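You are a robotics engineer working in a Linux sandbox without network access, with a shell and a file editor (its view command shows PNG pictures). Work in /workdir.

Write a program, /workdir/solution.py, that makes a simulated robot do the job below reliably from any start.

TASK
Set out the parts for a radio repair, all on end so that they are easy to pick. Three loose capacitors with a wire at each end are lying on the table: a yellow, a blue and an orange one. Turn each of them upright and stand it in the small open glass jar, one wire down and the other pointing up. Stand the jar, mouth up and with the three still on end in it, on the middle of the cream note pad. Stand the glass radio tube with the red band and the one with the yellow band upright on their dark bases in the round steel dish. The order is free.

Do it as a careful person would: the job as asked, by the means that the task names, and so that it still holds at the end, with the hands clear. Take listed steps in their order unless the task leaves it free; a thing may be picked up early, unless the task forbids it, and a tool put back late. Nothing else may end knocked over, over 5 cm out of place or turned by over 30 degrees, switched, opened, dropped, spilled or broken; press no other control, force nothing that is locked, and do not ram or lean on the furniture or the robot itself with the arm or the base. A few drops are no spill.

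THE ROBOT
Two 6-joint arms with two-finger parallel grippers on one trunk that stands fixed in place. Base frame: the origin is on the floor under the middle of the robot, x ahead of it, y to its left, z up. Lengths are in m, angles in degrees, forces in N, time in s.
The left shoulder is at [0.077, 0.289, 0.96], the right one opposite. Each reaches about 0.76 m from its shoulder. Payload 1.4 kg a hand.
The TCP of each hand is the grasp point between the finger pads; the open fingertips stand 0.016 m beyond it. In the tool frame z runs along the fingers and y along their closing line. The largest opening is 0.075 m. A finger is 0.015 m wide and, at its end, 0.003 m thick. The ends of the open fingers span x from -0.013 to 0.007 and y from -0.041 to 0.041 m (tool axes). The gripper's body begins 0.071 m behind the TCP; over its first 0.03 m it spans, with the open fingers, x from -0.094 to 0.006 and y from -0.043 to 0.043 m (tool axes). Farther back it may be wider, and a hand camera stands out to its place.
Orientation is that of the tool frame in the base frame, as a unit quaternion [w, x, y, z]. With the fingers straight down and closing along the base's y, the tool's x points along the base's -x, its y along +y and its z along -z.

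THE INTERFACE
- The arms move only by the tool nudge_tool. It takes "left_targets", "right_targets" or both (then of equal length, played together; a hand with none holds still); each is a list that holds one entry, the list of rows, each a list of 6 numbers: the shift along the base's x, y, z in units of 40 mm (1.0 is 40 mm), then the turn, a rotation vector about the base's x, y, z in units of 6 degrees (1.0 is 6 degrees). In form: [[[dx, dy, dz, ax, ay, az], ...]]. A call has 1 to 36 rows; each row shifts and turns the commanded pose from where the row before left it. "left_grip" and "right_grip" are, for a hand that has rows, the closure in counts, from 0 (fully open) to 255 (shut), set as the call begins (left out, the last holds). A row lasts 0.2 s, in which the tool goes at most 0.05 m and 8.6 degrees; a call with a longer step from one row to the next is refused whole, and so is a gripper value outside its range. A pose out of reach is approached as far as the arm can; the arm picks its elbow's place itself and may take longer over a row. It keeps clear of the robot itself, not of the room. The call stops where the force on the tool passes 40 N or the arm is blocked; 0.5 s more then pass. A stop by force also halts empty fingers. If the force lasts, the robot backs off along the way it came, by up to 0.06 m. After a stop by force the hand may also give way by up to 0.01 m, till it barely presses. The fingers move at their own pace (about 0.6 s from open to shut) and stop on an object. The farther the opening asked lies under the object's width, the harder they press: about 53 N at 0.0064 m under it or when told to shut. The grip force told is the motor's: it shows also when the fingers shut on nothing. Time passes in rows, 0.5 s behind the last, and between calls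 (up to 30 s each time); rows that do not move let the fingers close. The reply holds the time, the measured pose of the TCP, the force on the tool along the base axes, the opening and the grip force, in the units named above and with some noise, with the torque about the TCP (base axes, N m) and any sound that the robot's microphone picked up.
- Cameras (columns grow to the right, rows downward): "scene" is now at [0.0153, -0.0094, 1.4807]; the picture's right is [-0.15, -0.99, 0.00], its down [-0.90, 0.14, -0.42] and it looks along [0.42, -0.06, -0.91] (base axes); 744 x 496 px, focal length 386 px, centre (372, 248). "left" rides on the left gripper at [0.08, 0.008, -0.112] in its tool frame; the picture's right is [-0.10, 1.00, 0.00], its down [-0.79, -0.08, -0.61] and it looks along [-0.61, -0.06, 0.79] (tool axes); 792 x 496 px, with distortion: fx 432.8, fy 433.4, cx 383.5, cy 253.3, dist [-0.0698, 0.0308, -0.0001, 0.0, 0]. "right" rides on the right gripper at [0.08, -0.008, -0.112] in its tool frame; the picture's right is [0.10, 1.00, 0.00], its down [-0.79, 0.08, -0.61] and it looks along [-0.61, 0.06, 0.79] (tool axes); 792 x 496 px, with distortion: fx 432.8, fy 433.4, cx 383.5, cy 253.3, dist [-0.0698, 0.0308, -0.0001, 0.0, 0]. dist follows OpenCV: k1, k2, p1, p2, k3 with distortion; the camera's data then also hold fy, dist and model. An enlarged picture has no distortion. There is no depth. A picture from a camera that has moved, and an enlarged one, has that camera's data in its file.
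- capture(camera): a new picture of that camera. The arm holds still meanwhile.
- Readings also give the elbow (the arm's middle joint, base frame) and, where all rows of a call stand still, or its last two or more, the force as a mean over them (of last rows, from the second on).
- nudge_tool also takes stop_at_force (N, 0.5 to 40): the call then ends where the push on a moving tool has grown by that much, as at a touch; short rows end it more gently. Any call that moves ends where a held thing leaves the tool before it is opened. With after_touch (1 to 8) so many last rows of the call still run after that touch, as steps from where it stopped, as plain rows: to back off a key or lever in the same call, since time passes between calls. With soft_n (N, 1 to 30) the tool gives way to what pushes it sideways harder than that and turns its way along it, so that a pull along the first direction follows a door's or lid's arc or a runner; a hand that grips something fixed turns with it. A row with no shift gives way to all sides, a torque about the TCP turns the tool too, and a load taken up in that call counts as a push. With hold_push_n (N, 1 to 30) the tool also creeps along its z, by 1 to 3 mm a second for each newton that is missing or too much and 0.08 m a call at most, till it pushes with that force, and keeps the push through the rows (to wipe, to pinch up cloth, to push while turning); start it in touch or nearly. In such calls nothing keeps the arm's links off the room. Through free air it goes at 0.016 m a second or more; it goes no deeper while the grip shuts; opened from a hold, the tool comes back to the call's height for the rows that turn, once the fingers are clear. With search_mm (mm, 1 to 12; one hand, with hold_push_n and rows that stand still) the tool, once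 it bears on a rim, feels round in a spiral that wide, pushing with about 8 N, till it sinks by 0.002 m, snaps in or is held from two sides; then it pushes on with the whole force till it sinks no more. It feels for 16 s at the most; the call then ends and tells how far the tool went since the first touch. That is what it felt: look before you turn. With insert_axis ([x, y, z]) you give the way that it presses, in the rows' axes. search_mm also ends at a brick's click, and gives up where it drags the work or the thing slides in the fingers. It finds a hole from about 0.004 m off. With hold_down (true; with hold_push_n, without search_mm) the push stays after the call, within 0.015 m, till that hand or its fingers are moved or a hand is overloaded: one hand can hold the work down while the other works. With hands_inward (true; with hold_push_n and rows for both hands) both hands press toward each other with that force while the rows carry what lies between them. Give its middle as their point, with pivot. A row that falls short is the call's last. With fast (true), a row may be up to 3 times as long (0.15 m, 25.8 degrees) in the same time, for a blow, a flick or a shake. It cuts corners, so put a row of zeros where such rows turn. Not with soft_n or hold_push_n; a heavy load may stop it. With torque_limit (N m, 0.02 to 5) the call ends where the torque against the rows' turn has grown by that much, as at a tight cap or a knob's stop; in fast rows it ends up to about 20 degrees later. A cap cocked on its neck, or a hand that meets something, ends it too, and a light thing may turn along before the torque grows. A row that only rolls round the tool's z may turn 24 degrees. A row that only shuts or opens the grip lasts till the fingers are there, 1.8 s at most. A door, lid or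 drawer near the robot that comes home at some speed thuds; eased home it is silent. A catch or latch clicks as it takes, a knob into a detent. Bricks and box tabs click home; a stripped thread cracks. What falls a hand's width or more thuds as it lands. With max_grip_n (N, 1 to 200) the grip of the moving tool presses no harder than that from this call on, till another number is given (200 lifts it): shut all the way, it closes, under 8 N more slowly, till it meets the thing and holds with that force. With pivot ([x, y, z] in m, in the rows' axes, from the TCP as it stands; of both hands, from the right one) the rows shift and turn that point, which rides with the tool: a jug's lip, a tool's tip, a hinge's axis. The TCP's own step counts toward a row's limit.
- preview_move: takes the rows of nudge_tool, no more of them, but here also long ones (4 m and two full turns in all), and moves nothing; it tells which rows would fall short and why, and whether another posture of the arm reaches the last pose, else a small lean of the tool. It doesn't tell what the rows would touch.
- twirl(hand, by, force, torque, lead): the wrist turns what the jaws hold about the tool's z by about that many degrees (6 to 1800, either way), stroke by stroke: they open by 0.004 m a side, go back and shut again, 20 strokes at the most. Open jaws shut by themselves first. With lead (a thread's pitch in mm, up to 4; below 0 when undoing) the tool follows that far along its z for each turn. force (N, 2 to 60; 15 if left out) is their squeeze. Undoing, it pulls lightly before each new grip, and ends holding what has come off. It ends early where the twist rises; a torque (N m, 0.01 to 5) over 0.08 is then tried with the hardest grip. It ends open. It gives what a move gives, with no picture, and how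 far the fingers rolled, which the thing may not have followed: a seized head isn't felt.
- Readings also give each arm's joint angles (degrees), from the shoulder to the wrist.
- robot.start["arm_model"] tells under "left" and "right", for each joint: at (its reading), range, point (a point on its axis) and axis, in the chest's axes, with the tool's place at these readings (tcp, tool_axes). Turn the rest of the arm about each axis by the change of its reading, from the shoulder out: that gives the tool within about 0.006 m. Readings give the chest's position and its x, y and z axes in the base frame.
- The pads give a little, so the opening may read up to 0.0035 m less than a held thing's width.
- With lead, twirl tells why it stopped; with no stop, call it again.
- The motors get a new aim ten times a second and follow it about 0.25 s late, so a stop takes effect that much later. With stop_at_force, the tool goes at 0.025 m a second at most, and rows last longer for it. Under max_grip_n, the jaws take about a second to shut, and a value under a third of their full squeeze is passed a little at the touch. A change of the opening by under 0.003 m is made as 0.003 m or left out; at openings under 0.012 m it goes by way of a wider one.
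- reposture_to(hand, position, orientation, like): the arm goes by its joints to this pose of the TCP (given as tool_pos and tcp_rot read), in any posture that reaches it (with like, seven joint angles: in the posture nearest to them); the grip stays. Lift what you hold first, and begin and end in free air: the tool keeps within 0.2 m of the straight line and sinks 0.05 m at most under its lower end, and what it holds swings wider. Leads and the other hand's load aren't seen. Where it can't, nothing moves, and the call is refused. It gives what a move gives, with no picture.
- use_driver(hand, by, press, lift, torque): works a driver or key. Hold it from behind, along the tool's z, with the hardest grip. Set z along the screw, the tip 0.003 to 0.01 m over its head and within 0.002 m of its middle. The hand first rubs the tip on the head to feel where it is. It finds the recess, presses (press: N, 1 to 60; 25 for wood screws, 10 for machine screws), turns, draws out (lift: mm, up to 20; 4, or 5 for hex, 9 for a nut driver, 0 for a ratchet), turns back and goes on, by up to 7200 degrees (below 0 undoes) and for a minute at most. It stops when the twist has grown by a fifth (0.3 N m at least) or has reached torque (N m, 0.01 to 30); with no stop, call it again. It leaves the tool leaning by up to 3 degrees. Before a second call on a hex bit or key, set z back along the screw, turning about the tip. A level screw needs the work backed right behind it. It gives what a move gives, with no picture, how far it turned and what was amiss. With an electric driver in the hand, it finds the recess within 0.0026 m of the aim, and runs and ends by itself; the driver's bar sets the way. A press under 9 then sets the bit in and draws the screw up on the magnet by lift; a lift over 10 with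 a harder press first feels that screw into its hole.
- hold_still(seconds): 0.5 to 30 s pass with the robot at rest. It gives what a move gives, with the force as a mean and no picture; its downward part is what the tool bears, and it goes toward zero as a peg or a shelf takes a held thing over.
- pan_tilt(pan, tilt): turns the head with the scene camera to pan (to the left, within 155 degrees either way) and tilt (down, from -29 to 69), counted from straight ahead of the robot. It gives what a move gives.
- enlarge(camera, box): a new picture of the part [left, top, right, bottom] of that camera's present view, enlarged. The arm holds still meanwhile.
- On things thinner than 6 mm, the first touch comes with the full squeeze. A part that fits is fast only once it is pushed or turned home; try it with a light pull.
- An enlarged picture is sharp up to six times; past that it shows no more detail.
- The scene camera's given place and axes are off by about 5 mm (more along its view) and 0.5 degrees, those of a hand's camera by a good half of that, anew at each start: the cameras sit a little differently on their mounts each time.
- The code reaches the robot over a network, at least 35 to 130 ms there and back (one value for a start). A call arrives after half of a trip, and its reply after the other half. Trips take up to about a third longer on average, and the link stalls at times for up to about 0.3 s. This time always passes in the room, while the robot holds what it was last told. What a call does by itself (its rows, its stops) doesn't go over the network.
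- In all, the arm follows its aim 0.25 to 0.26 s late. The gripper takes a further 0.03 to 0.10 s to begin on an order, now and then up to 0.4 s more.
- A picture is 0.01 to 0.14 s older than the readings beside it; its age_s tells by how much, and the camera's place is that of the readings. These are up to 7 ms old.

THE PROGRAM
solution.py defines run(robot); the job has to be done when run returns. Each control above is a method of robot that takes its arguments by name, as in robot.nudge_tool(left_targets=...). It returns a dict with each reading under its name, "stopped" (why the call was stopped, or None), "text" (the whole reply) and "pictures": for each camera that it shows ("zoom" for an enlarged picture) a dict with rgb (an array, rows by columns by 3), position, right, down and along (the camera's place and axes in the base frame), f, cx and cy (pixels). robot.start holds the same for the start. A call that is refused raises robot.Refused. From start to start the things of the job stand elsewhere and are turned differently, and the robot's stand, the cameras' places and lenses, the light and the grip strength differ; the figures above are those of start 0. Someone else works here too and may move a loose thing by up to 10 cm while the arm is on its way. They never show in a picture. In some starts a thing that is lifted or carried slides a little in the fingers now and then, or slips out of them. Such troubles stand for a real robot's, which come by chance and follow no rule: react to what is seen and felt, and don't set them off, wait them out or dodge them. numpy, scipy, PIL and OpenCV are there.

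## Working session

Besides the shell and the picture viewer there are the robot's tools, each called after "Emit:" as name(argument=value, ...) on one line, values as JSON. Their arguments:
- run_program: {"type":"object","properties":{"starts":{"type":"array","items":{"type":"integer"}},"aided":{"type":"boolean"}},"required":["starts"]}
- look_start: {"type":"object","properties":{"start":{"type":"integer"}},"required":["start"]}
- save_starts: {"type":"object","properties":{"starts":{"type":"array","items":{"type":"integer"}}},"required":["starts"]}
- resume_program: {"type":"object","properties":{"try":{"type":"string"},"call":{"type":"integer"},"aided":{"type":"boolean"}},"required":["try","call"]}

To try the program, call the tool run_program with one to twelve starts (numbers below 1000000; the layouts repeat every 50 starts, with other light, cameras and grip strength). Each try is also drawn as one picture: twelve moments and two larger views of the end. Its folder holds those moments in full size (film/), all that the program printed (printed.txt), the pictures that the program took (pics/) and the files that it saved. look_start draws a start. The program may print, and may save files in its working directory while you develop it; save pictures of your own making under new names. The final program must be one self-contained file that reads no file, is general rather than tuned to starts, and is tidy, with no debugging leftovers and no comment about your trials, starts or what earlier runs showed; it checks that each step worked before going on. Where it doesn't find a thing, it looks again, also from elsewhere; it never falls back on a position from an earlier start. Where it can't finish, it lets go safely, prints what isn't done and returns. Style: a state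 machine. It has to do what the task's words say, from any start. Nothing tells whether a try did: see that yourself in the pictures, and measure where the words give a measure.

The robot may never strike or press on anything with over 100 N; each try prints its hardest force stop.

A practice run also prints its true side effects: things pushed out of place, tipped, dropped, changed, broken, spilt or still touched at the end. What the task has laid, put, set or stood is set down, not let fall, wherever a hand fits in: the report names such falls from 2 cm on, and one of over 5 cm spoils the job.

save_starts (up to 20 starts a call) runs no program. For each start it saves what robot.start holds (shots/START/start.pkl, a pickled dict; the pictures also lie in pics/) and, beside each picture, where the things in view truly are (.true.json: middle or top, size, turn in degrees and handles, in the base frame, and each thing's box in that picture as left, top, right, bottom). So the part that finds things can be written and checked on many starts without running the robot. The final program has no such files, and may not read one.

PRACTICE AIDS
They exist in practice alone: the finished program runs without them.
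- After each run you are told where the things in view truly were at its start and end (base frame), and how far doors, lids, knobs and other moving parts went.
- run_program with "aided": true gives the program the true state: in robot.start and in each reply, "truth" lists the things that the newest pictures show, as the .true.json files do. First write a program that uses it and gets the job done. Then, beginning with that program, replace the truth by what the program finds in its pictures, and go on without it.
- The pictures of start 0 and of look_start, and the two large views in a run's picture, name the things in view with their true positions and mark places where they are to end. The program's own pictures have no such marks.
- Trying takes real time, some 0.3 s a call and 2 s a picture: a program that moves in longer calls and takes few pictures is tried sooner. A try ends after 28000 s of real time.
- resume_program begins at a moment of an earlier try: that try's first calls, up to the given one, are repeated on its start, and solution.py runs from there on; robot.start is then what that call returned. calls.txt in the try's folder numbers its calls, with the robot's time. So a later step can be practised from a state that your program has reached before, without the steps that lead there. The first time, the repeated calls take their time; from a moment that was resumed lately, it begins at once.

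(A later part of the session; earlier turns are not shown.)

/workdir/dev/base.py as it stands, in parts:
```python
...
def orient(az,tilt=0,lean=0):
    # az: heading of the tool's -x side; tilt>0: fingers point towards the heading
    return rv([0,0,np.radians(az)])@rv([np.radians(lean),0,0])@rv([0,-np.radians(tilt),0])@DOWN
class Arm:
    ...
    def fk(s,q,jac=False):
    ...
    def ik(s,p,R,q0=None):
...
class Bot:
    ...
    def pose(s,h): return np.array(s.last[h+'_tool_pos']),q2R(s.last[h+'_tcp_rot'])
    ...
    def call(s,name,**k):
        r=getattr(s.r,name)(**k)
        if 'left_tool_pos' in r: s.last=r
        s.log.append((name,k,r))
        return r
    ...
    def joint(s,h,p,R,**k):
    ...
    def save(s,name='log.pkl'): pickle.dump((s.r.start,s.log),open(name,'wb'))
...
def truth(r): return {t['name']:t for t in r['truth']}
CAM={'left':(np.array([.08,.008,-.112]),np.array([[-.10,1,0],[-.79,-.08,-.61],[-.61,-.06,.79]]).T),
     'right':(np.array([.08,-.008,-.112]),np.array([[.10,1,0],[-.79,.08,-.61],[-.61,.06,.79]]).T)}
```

```bash
cd /workdir; df -h . | tail -1; mkdir -p src; cat > src/a_geometry.py <<'E'
"""Sets out the parts for a radio repair.

Two radio tubes are stood in the steel dish, the glass jar is stood on the middle of the note
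pad, and three capacitors are turned upright and stood in the jar.

The program is a state machine (see Job). The head camera surveys the bench, the hand cameras
refine what it found, and one Kalman filter (see World) estimates both the places of the things
and the errors of the arms and cameras. After each thing the bench is surveyed anew, and the
next step is chosen from what is seen there.
"""
import itertools
from dataclasses import dataclass, field

import cv2
import numpy as np
from scipy.spatial import ConvexHull
from scipy.spatial.transform import Rotation

MM = 0.001
DEG = np.pi / 180
UP = np.array([0.0, 0.0, 1.0])
TABLE = 0.76
SIDES = {"left": 1, "right": -1}


class Setback(Exception):
    """A step did not work; the job goes on from a new look at the bench."""


# ---------------------------------------------------------------- geometry

def turn(vector):
    return cv2.Rodrigues(np.asarray(vector, float))[0]


def turn_vector(matrix):
    return Rotation.from_matrix(matrix).as_rotvec()


def unit(vector):
    return vector / (np.linalg.norm(vector, axis=-1, keepdims=True) + 1e-12)


def level(heading):
    """The level unit vector with this heading."""
    return np.array([np.cos(heading), np.sin(heading), 0.0])


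def heading_of(vector):
    return np.arctan2(vector[1], vector[0])


def wrap(angle):
    return (angle + np.pi) % (2 * np.pi) - np.pi


def angle_between(a, b):
    return np.arccos(np.clip(unit(a) @ unit(b), -1, 1))


def flat_distance(a, b):
    return np.linalg.norm((a - b)[..., :2], axis=-1)


def axes_along(z, towards=(1.0, 0.3, 0.2)):
    """Axes whose third one is z and whose first one faces `towards`."""
    z = unit(np.asarray(z, float))
    y = unit(np.cross(z, towards))
    return np.column_stack([np.cross(y, z), y, z])


def hand_axes(heading, tilt=0.0, lean=0.0):
    """Tool axes: fingers down, tilted to point along the heading, then leant to its left."""
    return turn(UP * heading) @ turn([lean, 0, 0]) @ turn([0, -tilt, 0]) @ np.diag([-1.0, 1.0, -1.0])


@dataclass(frozen=True)
class Pose:
    p: np.ndarray
    R: np.ndarray

    def __matmul__(self, other):
        return Pose(self.p + self.R @ other.p, self.R @ other.R)

    def inverse(self):
        return Pose(-self.R.T @ self.p, self.R.T)

    def apply(self, points):
        return np.asarray(points) @ self.R.T + self.p

    def shifted(self, shift):
        return Pose(self.p + shift, self.R)

    def line_to(self, other, step=10 * MM, step_angle=3 * DEG):
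        """Evenly spaced poses on the straight way to the other pose, this one left out."""
        way, twist = other.p - self.p, turn_vector(other.R @ self.R.T)
        count = int(max(np.linalg.norm(way) / step, np.linalg.norm(twist) / step_angle)) + 1
        return [Pose(self.p + way * t, turn(twist * t) @ self.R) for t in np.arange(1, count + 1) / count]

    @property
    def axis(self):
        return self.R[:, 2]


def rings(profile, count=24):
    """Points on a body of revolution about z, from its (height, radius) pairs."""
    angle = np.arange(count) * 2 * np.pi / count
    return np.vstack([np.column_stack([r * np.cos(angle), r * np.sin(angle), np.full(count, z)])
                      for z, r in profile])


def box(xs, ys, zs):
    return np.array(list(itertools.product(xs, ys, zs)), float)


# ---------------------------------------------------------------- the arms

class Chain:
    """Kinematics of an arm: base yaw, three pitch joints, wrist yaw and roll."""

    MARGIN = 4 * DEG
    LEAST_BEND = 17 * DEG

    def __init__(self, model, chest):
        self.moving = [i for i, (low, high) in enumerate(model["range"]) if low < high]
        self.at = np.radians(model["at"])[self.moving]
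        self.limits = np.radians(model["range"])[self.moving]
        self.points = chest.apply(np.array(model["point"])[self.moving])
        self.axes = unit(np.array(model["axis"])[self.moving] @ chest.R.T)
        tool_axes = Rotation.from_matrix(np.array(model["tool_axes"]).T).as_matrix()
        self.tool = chest @ Pose(np.array(model["tcp"]), tool_axes)

        base, shoulder, elbow, wrist, yaw_point, roll_point = self.points
        centre = roll_point + self.axes[5] * ((yaw_point - roll_point) @ self.axes[5])
        self.centre_in_tool = self.tool.inverse().apply(centre)
        self.shoulder = np.array([flat_distance(shoulder, base), shoulder[2]])
        self.links = [np.linalg.norm(b - a) for a, b in ((shoulder, elbow), (elbow, wrist), (wrist, centre))]
        self.signs = np.ones(6)
        self.zero = self._angles(self.tool)
        nudged = self._angles(self.forward(self.at + DEG)[0])
        self.signs = np.sign(wrap(nudged - self.zero))

    def forward(self, q):
        """The tool's pose, the joints' places and the Jacobian."""
        link, axes, points = Pose(np.zeros(3), np.eye(3)), [], []
        for point, axis, angle in zip(self.points, self.axes, q - self.at):
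            axes.append(link.R @ axis)
            points.append(link.apply(point))
            rotation = turn(axis * angle)
            link = link @ Pose(point - rotation @ point, rotation)
        tool, axes, points = link @ self.tool, np.array(axes), np.array(points)
        return tool, points, np.vstack([np.cross(axes, tool.p - points).T, axes.T])

    def _angles(self, pose):
        upper, fore, hand = self.links
        centre = pose.apply(self.centre_in_tool) - self.points[0] * [1, 1, 0]
        heading = heading_of(centre)
        x, _, z = (turn(-UP * heading) @ pose.R).T
        pitch = np.arctan2(z[0], -z[2])
        out = np.hypot(centre[0], centre[1]) - hand * np.sin(pitch) - self.shoulder[0]
        up = centre[2] + hand * np.cos(pitch) - self.shoulder[1]
        cosine = (out ** 2 + up ** 2 - upper ** 2 - fore ** 2) / (2 * upper * fore)
        if abs(cosine) > np.cos(self.LEAST_BEND / 2):
            return None
        bend = np.arccos(cosine)
        rise = np.arctan2(up, out) + np.arctan2(fore * np.sin(bend), upper + fore * np.cos(bend))
        normal = np.array([-np.cos(pitch), 0, -np.sin(pitch)])
        roll = np.arctan2(np.cross(normal, x) @ z, normal @ x)
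        return np.array([heading, rise, bend, pitch - rise + bend, np.arcsin(z[1]), roll])

    def inverse(self, pose):
        """The joint angles for a pose, limits aside, or None where it is too far."""
        angles = self._angles(pose)
        return None if angles is None else self.at + self.signs * wrap(angles - self.zero)

    def room(self, q):
        """How far a posture is from the nearest limit or from the stretched elbow."""
        bend = self.zero[2] + self.signs[2] * (q[2] - self.at[2])
        to_limits = np.minimum(q - self.limits[:, 0], self.limits[:, 1] - q).min()
        return min(to_limits - self.MARGIN, bend - self.LEAST_BEND)
E
cat > dev/t1.py <<'E'
import sys,pickle,time; sys.path.insert(0,'/workdir/src')
from a_geometry import *
np.set_printoptions(suppress=True,linewidth=200,precision=4)
rng=np.random.default_rng(0)
for s in (0,6,8,17):
  st=pickle.load(open(f'shots/{s}/start.pkl','rb'))
  for h in SIDES:
    c=Chain(st['arm_model'][h],Pose(np.array([0,0,.96]),np.eye(3))); E=[];t=time.time()
    for i in range(300):
        q=np.radians([rng.uniform(-50,60),rng.uniform(0,85),rng.uniform(33,130),rng.uniform(-20,85),rng.uniform(30,150),rng.uniform(-115,115)])
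        P=c.forward(q)[0]; q2=c.inverse(P)
        if q2 is None or P.axis[2]>-.3: continue
        P2=c.forward(q2)[0]; E.append(np.r_[np.abs(q2-q).max()/DEG,np.linalg.norm(P2.p-P.p)*1e3,np.linalg.norm(turn_vector(P2.R@P.R.T))/DEG])
    print(s,h,c.centre_in_tool,np.array(c.links),c.signs,len(E),np.max(E,0),time.time()-t)
E
python3 dev/t1.py
```

```text
/dev/vda        252G  1.8G   80G   3% /
0 left [-0.0441  0.     -0.1664] [0.264  0.2523 0.074 ] [-1. -1.  1. -1.  1. -1.] 232 [0.0317 0.0715 0.0101] 0.09618425369262695
0 right [-0.044  -0.0001 -0.1664] [0.264  0.2523 0.074 ] [ 1. -1.  1. -1. -1.  1.] 238 [0.0431 0.1096 0.0112] 0.09456062316894531
6 left [-0.044  -0.0001 -0.1663] [0.264  0.2523 0.074 ] [-1. -1.  1. -1.  1. -1.] 236 [0.0881 0.1662 0.0098] 0.0961904525756836
6 right [-0.0441  0.     -0.1663] [0.264  0.2522 0.0741] [ 1. -1.  1. -1. -1.  1.] 224 [0.0825 0.1829 0.0107] 0.09363174438476562
8 left [-0.0439 -0.     -0.1663] [0.264  0.2522 0.0741] [-1. -1.  1. -1.  1. -1.] 232 [0.0284 0.0534 0.0087] 0.09418058395385742
8 right [-0.044  -0.     -0.1663] [0.264  0.2523 0.074 ] [ 1. -1.  1. -1. -1.  1.] 240 [0.0368 0.0872 0.0097] 0.0980532169342041
17 left [-0.044   0.     -0.1663] [0.264  0.2523 0.074 ] [-1. -1.  1. -1.  1. -1.] 234 [0.0598 0.1208 0.0108] 0.09717798233032227
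17 right [-0.044   0.0001 -0.1662] [0.264  0.2523 0.074 ] [ 1. -1.  1. -1. -1.  1.] 236 [0.024  0.0536 0.006 ] 0.0953989028930664
```

```bash
cd /workdir; cat dev/base.py > solution.py; cat >> solution.py <<'E'
def run(robot):
    b=Bot(robot); rng=np.random.default_rng(int(robot.start['left_tool_pos'][0]*1e4))
    park={h:(np.array([.24,.5*sg,1.0]),orient(40*sg)) for h,sg in(('left',1),('right',-1))}
    for h in park: b.joint(h,*park[h])
    b.call('pan_tilt',pan=0,tilt=57)
    pic=robot.start['pictures']['scene']; k=pic['f']/900
    def survey():
        for i in (0,1):
            r=b.call('enlarge',camera='scene',box=[372+(i-1)*744*k,248-248*k,372+i*744*k,248+248*k])
    survey()
    T=truth(robot.start)
    for n,kk,r in b.log: T.update(truth(r))
    L=np.array([T[n]['centre'] for n in ['electrolytic capacitor','dipped film capacitor','polyester capacitor','six-volt radio tube','small glass jar']])
    c=L.mean(0)
    for h,sg in(('left',1),('right',-1)):
        a=b.arm[h]; cp,cR=CAM[h]; base=np.array([.06,.3*sg])
        rad=np.degrees(np.arctan2(*(c[:2]-base)[::-1]))
        def body(q):
            p,R=a.fk(q); return p+np.array([[0,0,.016],[-.1,.05,-.07],[-.1,-.05,-.07],[.11,0,-.11],[0,0,-.2]])@R.T
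        def aim(c,az,tilt,lean,z):
            R=orient(az,tilt,lean); d=R@cR@np.array([0,-.27,1]); cam=c-d*((c[2]-(z+(R@cp)[2]))/d[2]); return cam-R@cp,R
        n=0; tries=0
        while n<12 and tries<5000:
            tries+=1
            if n==0: cc,az,tilt,lean,z=c,rad,10,0,.97
            else:
                cc=L[rng.integers(len(L))]*.6+.4*c; az=rad+rng.uniform(-105,105); tilt=rng.uniform(-45,45); lean=rng.uniform(-25,25); z=rng.uniform(.89,.96)
                if n in(3,4): tilt=rng.uniform(-50,-35)
                if n in(5,6): tilt=rng.uniform(25,40)
            p,R=aim(cc,az,tilt,lean,z); q0=b.q(h); q=a.ik(p,R)
            if q is None or q[2]<.55 or p[0]<.2 or body(q)[:,2].min()<.885: 
                if n==0: c=c-[.01,0,0]
                continue
            if min(body(q0+(q-q0)*t)[:,2].min() for t in np.linspace(0,1,12))<.88: continue
            b.joint(h,p,R); b.call('capture',camera=h); n+=1
        b.joint(h,*park[h])
    survey()
    b.save()
E
```

```text
(no output)
```

Emit:
run_program(starts=[1,2,6,7,8,10,11,14,18,21,26,27], aided=true)

```text
start 1: the program ran to its end; ended at 100 s after 45 calls; force stops 0; side effects: none; picture: runs/008_start1/film.png
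truly, at the start (base frame, m): electrolytic capacitor middle [0.358, 0.203, 0.766], turned -136.0 degrees; nut jar top [0.347, 0.125, 0.764], turned -1.0 degrees; dipped film capacitor middle [0.379, -0.082, 0.767], turned 78.0 degrees; polyester capacitor middle [0.43, 0.189, 0.765], turned 76.0 degrees; small glass jar middle [0.347, 0.125, 0.786], turned -1.0 degrees; stock list pad middle [0.439, 0.344, 0.762], turned -77.0 degrees; six-volt radio tube middle [0.446, -0.037, 0.802], turned 156.0 degrees; dish top [0.41, -0.318, 0.774], turned -45.0 degrees; four-volt radio tube middle [0.546, -0.296, 0.807], turned 10.0 degrees; steel parts dish middle [0.41, -0.318, 0.781], turned -45.0 degrees; large carbon resistor middle [0.585, 0.05, 0.764], turned -82.0 degrees; old paper capacitor middle [0.585, -0.185, 0.768], turned -80.0 degrees; jar lid middle [0.57, 0.35, 0.766], turned -90.0 degrees; film resistor middle [0.635, 0.015, 0.764], turned -102.0 degrees; tester test key middle [0.691, -0.184, 0.8], slid to -0.0 (shut 0.0, open 0.002); tester range dial middle [0.693, -0.234, 0.808], turned to 0.0 degrees (shut 0.0, open 120.0)
truly, at the end (base frame, m): electrolytic capacitor middle [0.358, 0.203, 0.766], turned -136.0 degrees; nut jar top [0.347, 0.125, 0.764], turned -1.0 degrees; dipped film capacitor middle [0.379, -0.082, 0.767], turned 78.0 degrees; polyester capacitor middle [0.43, 0.189, 0.765], turned 76.0 degrees; small glass jar middle [0.347, 0.125, 0.786], turned -1.0 degrees; stock list pad middle [0.439, 0.344, 0.762], turned -77.0 degrees; six-volt radio tube middle [0.446, -0.037, 0.802], turned 156.0 degrees; dish top [0.41, -0.318, 0.774], turned -45.0 degrees; four-volt radio tube middle [0.546, -0.296, 0.807], turned 10.0 degrees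; steel parts dish middle [0.41, -0.318, 0.781], turned -45.0 degrees; sponge middle [0.5, -0.49, 0.776]; unsealed disc pouch middle [0.46, -0.78, 0.764], turned -96.0 degrees; jar lid middle [0.57, 0.35, 0.766], turned -90.0 degrees; parts scale tare button middle [0.604, -0.46, 0.779], slid to -0.0 (shut 0.0, open 0.002)
truly, parts that move: tester test key slides from 0 (shut) to 2 (open) mm: -0 at the start, -0 to -0 on the way, -0 at the end; tester range dial turns from 0 (shut) to 120 (open) degrees: 0 at the start, 0 to 0 on the way, 0 at the end; parts scale tare button slides from 0 (shut) to 2 (open) mm: -0 at the start, -0 to -0 on the way, -0 at the end

start 2: the program ran to its end; ended at 90 s after 57 calls; force stops 0; side effects: none; picture: runs/008_start2/film.png
truly, at the start (base frame, m): electrolytic capacitor middle [0.368, 0.04, 0.766], turned -115.0 degrees; nut jar top [0.565, -0.064, 0.764], turned -85.0 degrees; dipped film capacitor middle [0.464, -0.009, 0.767], turned 153.0 degrees; polyester capacitor middle [0.48, 0.091, 0.765], turned 109.0 degrees; small glass jar middle [0.565, -0.064, 0.786], turned -85.0 degrees; stock list pad middle [0.469, 0.291, 0.762], turned -105.0 degrees; six-volt radio tube middle [0.407, -0.08, 0.802], turned 175.0 degrees; dish top [0.492, -0.35, 0.774], turned -48.0 degrees; four-volt radio tube middle [0.487, -0.132, 0.807], turned 166.0 degrees; steel parts dish middle [0.492, -0.35, 0.781], turned -48.0 degrees; large carbon resistor middle [0.635, 0.0, 0.764], turned -82.0 degrees; old paper capacitor middle [0.635, -0.235, 0.768], turned -80.0 degrees; jar lid middle [0.62, 0.3, 0.766], turned -90.0 degrees; film resistor middle [0.685, -0.035, 0.764], turned -102.0 degrees
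truly, at the end (base frame, m): electrolytic capacitor middle [0.368, 0.04, 0.766], turned -115.0 degrees; nut jar top [0.565, -0.064, 0.764], turned -85.0 degrees; dipped film capacitor middle [0.464, -0.009, 0.767], turned 153.0 degrees; polyester capacitor middle [0.48, 0.091, 0.765], turned 109.0 degrees; small glass jar middle [0.565, -0.064, 0.786], turned -85.0 degrees; stock list pad middle [0.469, 0.291, 0.762], turned -105.0 degrees; six-volt radio tube middle [0.407, -0.08, 0.802], turned 175.0 degrees; dish top [0.492, -0.35, 0.774], turned -48.0 degrees; four-volt radio tube middle [0.487, -0.132, 0.807], turned 166.0 degrees; steel parts dish middle [0.492, -0.35, 0.781], turned -48.0 degrees; sponge middle [0.55, -0.54, 0.776]
truly, parts that move: tester test key slides from 0 (shut) to 2 (open) mm: -0 at the start, -0 to -0 on the way, -0 at the end; tester range dial turns from 0 (shut) to 120 (open) degrees: 0 at the start, 0 to 0 on the way, 0 at the end; left sprung contact slides from 0 (shut) to 1 (open) mm: -0 at the start, -0 to -0 on the way, -0 at the end

start 6: the program ran to its end; ended at 91 s after 57 calls; force stops 0; side effects: none; picture: runs/008_start6/film.png
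truly, at the start (base frame, m): electrolytic capacitor middle [0.453, 0.254, 0.766], turned -104.0 degrees; nut jar top [0.362, 0.074, 0.764], turned -16.0 degrees; dipped film capacitor middle [0.377, -0.076, 0.767], turned 35.0 degrees; polyester capacitor middle [0.517, 0.052, 0.765], turned -111.0 degrees; small glass jar middle [0.362, 0.074, 0.786], turned -16.0 degrees; stock list pad middle [0.433, 0.401, 0.762], turned -136.0 degrees; six-volt radio tube middle [0.469, -0.075, 0.802], turned -7.0 degrees; dish top [0.433, -0.326, 0.774], turned -113.0 degrees; four-volt radio tube middle [0.541, -0.164, 0.807], turned 23.0 degrees; steel parts dish middle [0.433, -0.326, 0.781], turned -113.0 degrees; old paper capacitor middle [0.635, -0.185, 0.768], turned -80.0 degrees; jar lid middle [0.62, 0.35, 0.766], turned -90.0 degrees; large carbon resistor middle [0.635, 0.05, 0.764], turned -82.0 degrees
truly, at the end (base frame, m): electrolytic capacitor middle [0.453, 0.254, 0.766], turned -104.0 degrees; nut jar top [0.362, 0.074, 0.764], turned -16.0 degrees; dipped film capacitor middle [0.377, -0.076, 0.767], turned 35.0 degrees; polyester capacitor middle [0.517, 0.052, 0.765], turned -111.0 degrees; small glass jar middle [0.362, 0.074, 0.786], turned -16.0 degrees; stock list pad middle [0.433, 0.401, 0.762], turned -136.0 degrees; six-volt radio tube middle [0.469, -0.075, 0.802], turned -7.0 degrees; dish top [0.433, -0.326, 0.774], turned -113.0 degrees; four-volt radio tube middle [0.541, -0.164, 0.807], turned 23.0 degrees; steel parts dish middle [0.433, -0.326, 0.781], turned -113.0 degrees; sponge middle [0.55, -0.49, 0.776]; unsealed disc pouch middle [0.51, -0.78, 0.764], turned -96.0 degrees
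truly, parts that move: tester test key slides from 0 (shut) to 2 (open) mm: -0 at the start, -0 to -0 on the way, -0 at the end; parts scale tare button slides from 0 (shut) to 2 (open) mm: -0 at the start, -0 to -0 on the way, -0 at the end; tester range dial turns from 0 (shut) to 120 (open) degrees: 0 at the start, 0 to 0 on the way, 0 at the end

start 7: the program ran to its end; ended at 91 s after 57 calls; force stops 0; side effects: none; picture: runs/008_start7/film.png
truly, at the start (base frame, m): electrolytic capacitor middle [0.322, 0.11, 0.766], turned -41.0 degrees; nut jar top [0.39, -0.067, 0.764], turned 68.0 degrees; dipped film capacitor middle [0.334, -0.044, 0.767], turned -91.0 degrees; polyester capacitor middle [0.488, 0.065, 0.765], turned 163.0 degrees; small glass jar middle [0.39, -0.067, 0.786], turned 68.0 degrees; stock list pad middle [0.385, 0.357, 0.762], turned 19.0 degrees; six-volt radio tube middle [0.525, -0.012, 0.802], turned 82.0 degrees; dish top [0.428, -0.27, 0.774], turned 89.0 degrees; four-volt radio tube middle [0.518, -0.078, 0.807], turned -170.0 degrees; steel parts dish middle [0.428, -0.27, 0.781], turned 89.0 degrees; large carbon resistor middle [0.585, 0.0, 0.764], turned -82.0 degrees; jar lid middle [0.57, 0.3, 0.766], turned -90.0 degrees; old paper capacitor middle [0.585, -0.235, 0.768], turned -80.0 degrees; film resistor middle [0.635, -0.035, 0.764], turned -102.0 degrees; dial cord middle [0.701, 0.214, 0.761]
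truly, at the end (base frame, m): electrolytic capacitor middle [0.322, 0.11, 0.766], turned -41.0 degrees; nut jar top [0.39, -0.067, 0.764], turned 68.0 degrees; dipped film capacitor middle [0.334, -0.044, 0.767], turned -91.0 degrees; polyester capacitor middle [0.488, 0.065, 0.765], turned 163.0 degrees; small glass jar middle [0.39, -0.067, 0.786], turned 68.0 degrees; stock list pad middle [0.385, 0.357, 0.762], turned 19.0 degrees; six-volt radio tube middle [0.525, -0.012, 0.802], turned 82.0 degrees; dish top [0.428, -0.27, 0.774], turned 89.0 degrees; four-volt radio tube middle [0.518, -0.078, 0.807], turned -170.0 degrees; sponge middle [0.5, -0.54, 0.776]; steel parts dish middle [0.428, -0.27, 0.781], turned 89.0 degrees; parts scale tare button middle [0.604, -0.51, 0.779], slid to -0.0 (shut 0.0, open 0.002); jar lid middle [0.57, 0.3, 0.766], turned -90.0 degrees
truly, parts that move: parts scale tare button slides from 0 (shut) to 2 (open) mm: -0 at the start, -0 to -0 on the way, -0 at the end; tester test key slides from 0 (shut) to 2 (open) mm: -0 at the start, -0 to -0 on the way, -0 at the end; tester range dial turns from 0 (shut) to 120 (open) degrees: 0 at the start, 0 to 0 on the way, 0 at the end; left sprung contact slides from 0 (shut) to 1 (open) mm: -0 at the start, -0 to -0 on the way, -0 at the end

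start 8: the program ran to its end; ended at 86 s after 57 calls; force stops 0; side effects: none; picture: runs/008_start8/film.png
truly, at the start (base frame, m): electrolytic capacitor middle [0.423, 0.176, 0.766], turned -144.0 degrees; nut jar top [0.379, 0.047, 0.764], turned -82.0 degrees; dipped film capacitor middle [0.397, -0.073, 0.767], turned -52.0 degrees; polyester capacitor middle [0.597, 0.127, 0.765], turned 78.0 degrees; small glass jar middle [0.379, 0.047, 0.786], turned -82.0 degrees; stock list pad middle [0.407, 0.314, 0.762], turned -78.0 degrees; six-volt radio tube middle [0.591, -0.057, 0.802], turned -63.0 degrees; dish top [0.418, -0.265, 0.774], turned 165.0 degrees; steel parts dish middle [0.418, -0.265, 0.781], turned 165.0 degrees; old paper capacitor middle [0.635, -0.185, 0.768], turned -80.0 degrees; large carbon resistor middle [0.635, 0.05, 0.764], turned -82.0 degrees; jar lid middle [0.62, 0.35, 0.766], turned -90.0 degrees
truly, at the end (base frame, m): electrolytic capacitor middle [0.423, 0.176, 0.766], turned -144.0 degrees; nut jar top [0.379, 0.047, 0.764], turned -82.0 degrees; dipped film capacitor middle [0.397, -0.073, 0.767], turned -52.0 degrees; polyester capacitor middle [0.597, 0.127, 0.765], turned 78.0 degrees; small glass jar middle [0.379, 0.047, 0.786], turned -82.0 degrees; stock list pad middle [0.407, 0.314, 0.762], turned -78.0 degrees; six-volt radio tube middle [0.591, -0.057, 0.802], turned -63.0 degrees; dish top [0.418, -0.265, 0.774], turned 165.0 degrees; four-volt radio tube middle [0.56, -0.244, 0.807], turned -108.0 degrees; steel parts dish middle [0.418, -0.265, 0.781], turned 165.0 degrees; sponge middle [0.55, -0.49, 0.776]; unsealed disc pouch middle [0.51, -0.78, 0.764], turned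 -96.0 degrees
truly, parts that move: tester test key slides from 0 (shut) to 2 (open) mm: -0 at the start, -0 to -0 on the way, -0 at the end; tester range dial turns from 0 (shut) to 120 (open) degrees: 0 at the start, 0 to 0 on the way, 0 at the end; left sprung contact slides from 0 (shut) to 1 (open) mm: -0 at the start, -0 to -0 on the way, -0 at the end; parts scale tare button slides from 0 (shut) to 2 (open) mm: -0 at the start, -0 to -0 on the way, -0 at the end

start 10: the program ran to its end; ended at 99 s after 57 calls; force stops 0; side effects: none; picture: runs/008_start10/film.png
truly, at the start (base frame, m): electrolytic capacitor middle [0.54, 0.085, 0.766], turned 177.0 degrees; nut jar top [0.619, -0.086, 0.764], turned 90.0 degrees; dipped film capacitor middle [0.501, -0.066, 0.767], turned -129.0 degrees; polyester capacitor middle [0.574, 0.026, 0.765], turned -40.0 degrees; small glass jar middle [0.619, -0.086, 0.786], turned 90.0 degrees; stock list pad middle [0.451, 0.217, 0.762], turned 69.0 degrees; six-volt radio tube middle [0.492, -0.22, 0.802], turned 147.0 degrees; dish top [0.533, -0.429, 0.774], turned -168.0 degrees; four-volt radio tube middle [0.623, -0.302, 0.807], turned 95.0 degrees; steel parts dish middle [0.533, -0.429, 0.781], turned -168.0 degrees; old paper capacitor middle [0.685, -0.285, 0.768], turned -80.0 degrees; large carbon resistor middle [0.685, -0.05, 0.764], turned -82.0 degrees
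truly, at the end (base frame, m): electrolytic capacitor middle [0.54, 0.085, 0.766], turned 177.0 degrees; nut jar top [0.619, -0.086, 0.764], turned 90.0 degrees; dipped film capacitor middle [0.501, -0.066, 0.767], turned -129.0 degrees; polyester capacitor middle [0.574, 0.026, 0.765], turned -40.0 degrees; small glass jar middle [0.619, -0.086, 0.786], turned 90.0 degrees; stock list pad middle [0.451, 0.217, 0.762], turned 69.0 degrees; six-volt radio tube middle [0.492, -0.22, 0.802], turned 147.0 degrees; dish top [0.533, -0.429, 0.774], turned -168.0 degrees; four-volt radio tube middle [0.623, -0.302, 0.807], turned 95.0 degrees; steel parts dish middle [0.533, -0.429, 0.781], turned -168.0 degrees; sponge middle [0.6, -0.59, 0.776]
truly, parts that move: tester test key slides from 0 (shut) to 2 (open) mm: -0 at the start, -0 to -0 on the way, -0 at the end; tester range dial turns from 0 (shut) to 120 (open) degrees: 0 at the start, 0 to 0 on the way, 0 at the end; left sprung contact slides from 0 (shut) to 1 (open) mm: -0 at the start, -0 to -0 on the way, -0 at the end

start 11: the program ran to its end; ended at 82 s after 57 calls; force stops 0; side effects: none; picture: runs/008_start11/film.png
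truly, at the start (base frame, m): electrolytic capacitor middle [0.442, -0.06, 0.766], turned -32.0 degrees; nut jar top [0.45, 0.037, 0.764], turned -47.0 degrees; dipped film capacitor middle [0.503, -0.167, 0.767], turned 27.0 degrees; polyester capacitor middle [0.579, -0.029, 0.765], turned -58.0 degrees; small glass jar middle [0.45, 0.037, 0.786], turned -47.0 degrees; stock list pad middle [0.454, 0.246, 0.762], turned 15.0 degrees; six-volt radio tube middle [0.582, -0.216, 0.802], turned -80.0 degrees; dish top [0.475, -0.355, 0.774], turned 25.0 degrees; four-volt radio tube middle [0.637, -0.299, 0.807], turned 89.0 degrees; steel parts dish middle [0.475, -0.355, 0.781], turned 25.0 degrees; old paper capacitor middle [0.685, -0.285, 0.768], turned -80.0 degrees; large carbon resistor middle [0.685, -0.05, 0.764], turned -82.0 degrees
truly, at the end (base frame, m): electrolytic capacitor middle [0.442, -0.06, 0.766], turned -32.0 degrees; nut jar top [0.45, 0.037, 0.764], turned -47.0 degrees; dipped film capacitor middle [0.503, -0.167, 0.767], turned 27.0 degrees; polyester capacitor middle [0.579, -0.029, 0.765], turned -58.0 degrees; small glass jar middle [0.45, 0.037, 0.786], turned -47.0 degrees; stock list pad middle [0.454, 0.246, 0.762], turned 15.0 degrees; six-volt radio tube middle [0.582, -0.216, 0.802], turned -80.0 degrees; dish top [0.475, -0.355, 0.774], turned 25.0 degrees; four-volt radio tube middle [0.637, -0.299, 0.807], turned 89.0 degrees; steel parts dish middle [0.475, -0.355, 0.781], turned 25.0 degrees; sponge middle [0.6, -0.59, 0.776]
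truly, parts that move: tester test key slides from 0 (shut) to 2 (open) mm: -0 at the start, -0 to -0 on the way, -0 at the end; tester range dial turns from 0 (shut) to 120 (open) degrees: 0 at the start, 0 to 0 on the way, 0 at the end; left sprung contact slides from 0 (shut) to 1 (open) mm: -0 at the start, -0 to -0 on the way, -0 at the end

start 14: the program ran to its end; ended at 84 s after 57 calls; force stops 0; side effects: none; picture: runs/008_start14/film.png
truly, at the start (base frame, m): electrolytic capacitor middle [0.509, 0.136, 0.766], turned -164.0 degrees; nut jar top [0.51, 0.064, 0.764], turned -163.0 degrees; dipped film capacitor middle [0.48, -0.145, 0.767], turned -154.0 degrees; polyester capacitor middle [0.617, 0.136, 0.765], turned 62.0 degrees; small glass jar middle [0.51, 0.064, 0.786], turned -163.0 degrees; stock list pad middle [0.493, 0.282, 0.762], turned -69.0 degrees; six-volt radio tube middle [0.592, -0.12, 0.802], turned 76.0 degrees; dish top [0.474, -0.298, 0.774], turned 89.0 degrees; four-volt radio tube middle [0.602, -0.223, 0.807], turned 111.0 degrees; steel parts dish middle [0.474, -0.298, 0.781], turned 89.0 degrees; old paper capacitor middle [0.685, -0.285, 0.768], turned -80.0 degrees
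truly, at the end (base frame, m): electrolytic capacitor middle [0.509, 0.136, 0.766], turned -164.0 degrees; nut jar top [0.51, 0.064, 0.764], turned -163.0 degrees; dipped film capacitor middle [0.48, -0.145, 0.767], turned -154.0 degrees; polyester capacitor middle [0.617, 0.136, 0.765], turned 62.0 degrees; small glass jar middle [0.51, 0.064, 0.786], turned -163.0 degrees; stock list pad middle [0.493, 0.282, 0.762], turned -69.0 degrees; six-volt radio tube middle [0.592, -0.12, 0.802], turned 76.0 degrees; dish top [0.474, -0.298, 0.774], turned 89.0 degrees; four-volt radio tube middle [0.602, -0.223, 0.807], turned 111.0 degrees; steel parts dish middle [0.474, -0.298, 0.781], turned 89.0 degrees; sponge middle [0.6, -0.59, 0.776]
truly, parts that move: tester test key slides from 0 (shut) to 2 (open) mm: -0 at the start, -0 to -0 on the way, -0 at the end; tester range dial turns from 0 (shut) to 120 (open) degrees: 0 at the start, 0 to 0 on the way, 0 at the end

start 18: the program ran to its end; ended at 86 s after 57 calls; force stops 0; side effects: none; picture: runs/008_start18/film.png
truly, at the start (base frame, m): electrolytic capacitor middle [0.453, 0.042, 0.766], turned -167.0 degrees; nut jar top [0.533, -0.106, 0.764], turned -76.0 degrees; dipped film capacitor middle [0.389, -0.113, 0.767], turned -149.0 degrees; polyester capacitor middle [0.597, -0.043, 0.765], turned 84.0 degrees; small glass jar middle [0.533, -0.106, 0.786], turned -76.0 degrees; stock list pad middle [0.449, 0.213, 0.762], turned -95.0 degrees; six-volt radio tube middle [0.594, -0.201, 0.802], turned 3.0 degrees; dish top [0.466, -0.415, 0.774], turned -28.0 degrees; four-volt radio tube middle [0.454, -0.199, 0.807], turned -110.0 degrees; steel parts dish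 middle [0.466, -0.415, 0.781], turned -28.0 degrees; jar lid middle [0.62, 0.25, 0.766], turned -90.0 degrees; old paper capacitor middle [0.635, -0.285, 0.768], turned -80.0 degrees
truly, at the end (base frame, m): electrolytic capacitor middle [0.453, 0.042, 0.766], turned -167.0 degrees; nut jar top [0.533, -0.106, 0.764], turned -76.0 degrees; dipped film capacitor middle [0.389, -0.113, 0.767], turned -149.0 degrees; polyester capacitor middle [0.597, -0.043, 0.765], turned 84.0 degrees; small glass jar middle [0.533, -0.106, 0.786], turned -76.0 degrees; stock list pad middle [0.449, 0.213, 0.762], turned -95.0 degrees; six-volt radio tube middle [0.594, -0.201, 0.802], turned 3.0 degrees; dish top [0.466, -0.415, 0.774], turned -28.0 degrees; four-volt radio tube middle [0.454, -0.199, 0.807], turned -110.0 degrees; steel parts dish middle [0.466, -0.415, 0.781], turned -28.0 degrees; sponge middle [0.55, -0.59, 0.776]
truly, parts that move: tester test key slides from 0 (shut) to 2 (open) mm: -0 at the start, -0 to -0 on the way, -0 at the end; tester range dial turns from 0 (shut) to 120 (open) degrees: 0 at the start, 0 to 0 on the way, 0 at the end; parts scale tare button slides from 0 (shut) to 2 (open) mm: -0 at the start, -0 to -0 on the way, -0 at the end; left sprung contact slides from 0 (shut) to 1 (open) mm: -0 at the start, -0 to -0 on the way, -0 at the end

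start 21: the program ran to its end; ended at 103 s after 57 calls; force stops 0; side effects: none; picture: runs/008_start21/film.png
truly, at the start (base frame, m): electrolytic capacitor middle [0.431, 0.059, 0.766], turned 175.0 degrees; nut jar top [0.315, 0.12, 0.764], turned 44.0 degrees; dipped film capacitor middle [0.317, -0.005, 0.767], turned 89.0 degrees; polyester capacitor middle [0.541, 0.178, 0.765], turned 72.0 degrees; small glass jar middle [0.315, 0.12, 0.786], turned 44.0 degrees; stock list pad middle [0.44, 0.447, 0.762], turned 143.0 degrees; six-volt radio tube middle [0.541, -0.058, 0.802], turned 142.0 degrees; dish top [0.392, -0.247, 0.774], turned 154.0 degrees; four-volt radio tube middle [0.53, -0.169, 0.807], turned 129.0 degrees; steel parts dish middle [0.392, -0.247, 0.781], turned 154.0 degrees; large carbon resistor middle [0.585, 0.05, 0.764], turned -82.0 degrees; old paper capacitor middle [0.585, -0.185, 0.768], turned -80.0 degrees; film resistor middle [0.635, 0.015, 0.764], turned -102.0 degrees; jar lid middle [0.57, 0.35, 0.766], turned -90.0 degrees
truly, at the end (base frame, m): electrolytic capacitor middle [0.431, 0.059, 0.766], turned 175.0 degrees; nut jar top [0.315, 0.12, 0.764], turned 44.0 degrees; dipped film capacitor middle [0.317, -0.005, 0.767], turned 89.0 degrees; polyester capacitor middle [0.541, 0.178, 0.765], turned 72.0 degrees; small glass jar middle [0.315, 0.12, 0.786], turned 44.0 degrees; stock list pad middle [0.44, 0.447, 0.762], turned 143.0 degrees; six-volt radio tube middle [0.541, -0.058, 0.802], turned 142.0 degrees; dish top [0.392, -0.247, 0.774], turned 154.0 degrees; four-volt radio tube middle [0.53, -0.169, 0.807], turned 129.0 degrees; sponge middle [0.5, -0.49, 0.776];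 steel parts dish middle [0.392, -0.247, 0.781], turned 154.0 degrees; unsealed disc pouch middle [0.46, -0.78, 0.764], turned -96.0 degrees; parts scale tare button middle [0.604, -0.46, 0.779], slid to -0.0 (shut 0.0, open 0.002); jar lid middle [0.57, 0.35, 0.766], turned -90.0 degrees
truly, parts that move: parts scale tare button slides from 0 (shut) to 2 (open) mm: -0 at the start, -0 to -0 on the way, -0 at the end; tester test key slides from 0 (shut) to 2 (open) mm: -0 at the start, -0 to -0 on the way, -0 at the end; tester range dial turns from 0 (shut) to 120 (open) degrees: 0 at the start, 0 to 0 on the way, 0 at the end; left sprung contact slides from 0 (shut) to 1 (open) mm: -0 at the start, -0 to -0 on the way, -0 at the end

start 26: the program ran to its end; ended at 99 s after 57 calls; force stops 0; side effects: none; picture: runs/008_start26/film.png
truly, at the start (base frame, m): electrolytic capacitor middle [0.459, 0.055, 0.766], turned -44.0 degrees; nut jar top [0.424, -0.026, 0.764], turned -157.0 degrees; dipped film capacitor middle [0.371, -0.142, 0.767], turned -67.0 degrees; polyester capacitor middle [0.543, 0.097, 0.765], turned -104.0 degrees; small glass jar middle [0.424, -0.026, 0.786], turned -157.0 degrees; stock list pad middle [0.481, 0.297, 0.762], turned -51.0 degrees; six-volt radio tube middle [0.556, -0.184, 0.802], turned 38.0 degrees; dish top [0.429, -0.332, 0.774], turned -120.0 degrees; steel parts dish middle [0.429, -0.332, 0.781], turned -120.0 degrees; old paper capacitor middle [0.635, -0.235, 0.768], turned -80.0 degrees; large carbon resistor middle [0.635, 0.0, 0.764], turned -82.0 degrees; jar lid middle [0.62, 0.3, 0.766], turned -90.0 degrees; film resistor middle [0.685, -0.035, 0.764], turned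 -102.0 degrees; tester test key middle [0.741, -0.234, 0.8], slid to -0.0 (shut 0.0, open 0.002); tester range dial middle [0.743, -0.284, 0.808], turned to 0.0 degrees (shut 0.0, open 120.0); sponge middle [0.55, -0.54, 0.776]
truly, at the end (base frame, m): electrolytic capacitor middle [0.459, 0.055, 0.766], turned -44.0 degrees; nut jar top [0.424, -0.026, 0.764], turned -157.0 degrees; dipped film capacitor middle [0.371, -0.142, 0.767], turned -67.0 degrees; polyester capacitor middle [0.543, 0.097, 0.765], turned -104.0 degrees; small glass jar middle [0.424, -0.026, 0.786], turned -157.0 degrees; stock list pad middle [0.481, 0.297, 0.762], turned -51.0 degrees; six-volt radio tube middle [0.556, -0.184, 0.802], turned 38.0 degrees; dish top [0.429, -0.332, 0.774], turned -120.0 degrees; four-volt radio tube middle [0.597, -0.326, 0.807], turned -15.0 degrees; steel parts dish middle [0.429, -0.332, 0.781], turned -120.0 degrees; sponge middle [0.55, -0.54, 0.776]
truly, parts that move: tester test key slides from 0 (shut) to 2 (open) mm: -0 at the start, -0 to -0 on the way, -0 at the end; tester range dial turns from 0 (shut) to 120 (open) degrees: 0 at the start, 0 to 0 on the way, 0 at the end; left sprung contact slides from 0 (shut) to 1 (open) mm: -0 at the start, -0 to -0 on the way, -0 at the end

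start 27: the program ran to its end; ended at 91 s after 57 calls; force stops 0; side effects: none; picture: runs/008_start27/film.png
truly, at the start (base frame, m): electrolytic capacitor middle [0.332, 0.115, 0.766], turned -177.0 degrees; nut jar top [0.485, -0.06, 0.764], turned 58.0 degrees; dipped film capacitor middle [0.321, -0.001, 0.767], turned -129.0 degrees; polyester capacitor middle [0.491, 0.034, 0.765], turned 81.0 degrees; small glass jar middle [0.485, -0.06, 0.786], turned 58.0 degrees; stock list pad middle [0.364, 0.34, 0.762], turned -93.0 degrees; six-volt radio tube middle [0.445, -0.148, 0.802], turned 124.0 degrees; dish top [0.374, -0.301, 0.774], turned 95.0 degrees; four-volt radio tube middle [0.548, -0.356, 0.807], turned 79.0 degrees; steel parts dish middle [0.374, -0.301, 0.781], turned 95.0 degrees; large carbon resistor middle [0.585, 0.0, 0.764], turned -82.0 degrees; jar lid middle [0.57, 0.3, 0.766], turned -90.0 degrees; old paper capacitor middle [0.585, -0.235, 0.768], turned -80.0 degrees; film resistor middle [0.635, -0.035, 0.764], turned -102.0 degrees
truly, at the end (base frame, m): electrolytic capacitor middle [0.332, 0.115, 0.766], turned -177.0 degrees; nut jar top [0.485, -0.06, 0.764], turned 58.0 degrees; dipped film capacitor middle [0.321, -0.001, 0.767], turned -129.0 degrees; polyester capacitor middle [0.491, 0.034, 0.765], turned 81.0 degrees; small glass jar middle [0.485, -0.06, 0.786], turned 58.0 degrees; stock list pad middle [0.364, 0.34, 0.762], turned -93.0 degrees; six-volt radio tube middle [0.445, -0.148, 0.802], turned 124.0 degrees; dish top [0.374, -0.301, 0.774], turned 95.0 degrees; four-volt radio tube middle [0.548, -0.356, 0.807], turned 79.0 degrees; steel parts dish middle [0.374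, -0.301, 0.781], turned 95.0 degrees; sponge middle [0.5, -0.54, 0.776]; parts scale tare button middle [0.604, -0.51, 0.779], slid to -0.0 (shut 0.0, open 0.002)
truly, parts that move: parts scale tare button slides from 0 (shut) to 2 (open) mm: -0 at the start, -0 to -0 on the way, -0 at the end; tester test key slides from 0 (shut) to 2 (open) mm: -0 at the start, -0 to -0 on the way, -0 at the end; tester range dial turns from 0 (shut) to 120 (open) degrees: 0 at the start, 0 to 0 on the way, 0 at the end; left sprung contact slides from 0 (shut) to 1 (open) mm: -0 at the start, -0 to -0 on the way, -0 at the end
```

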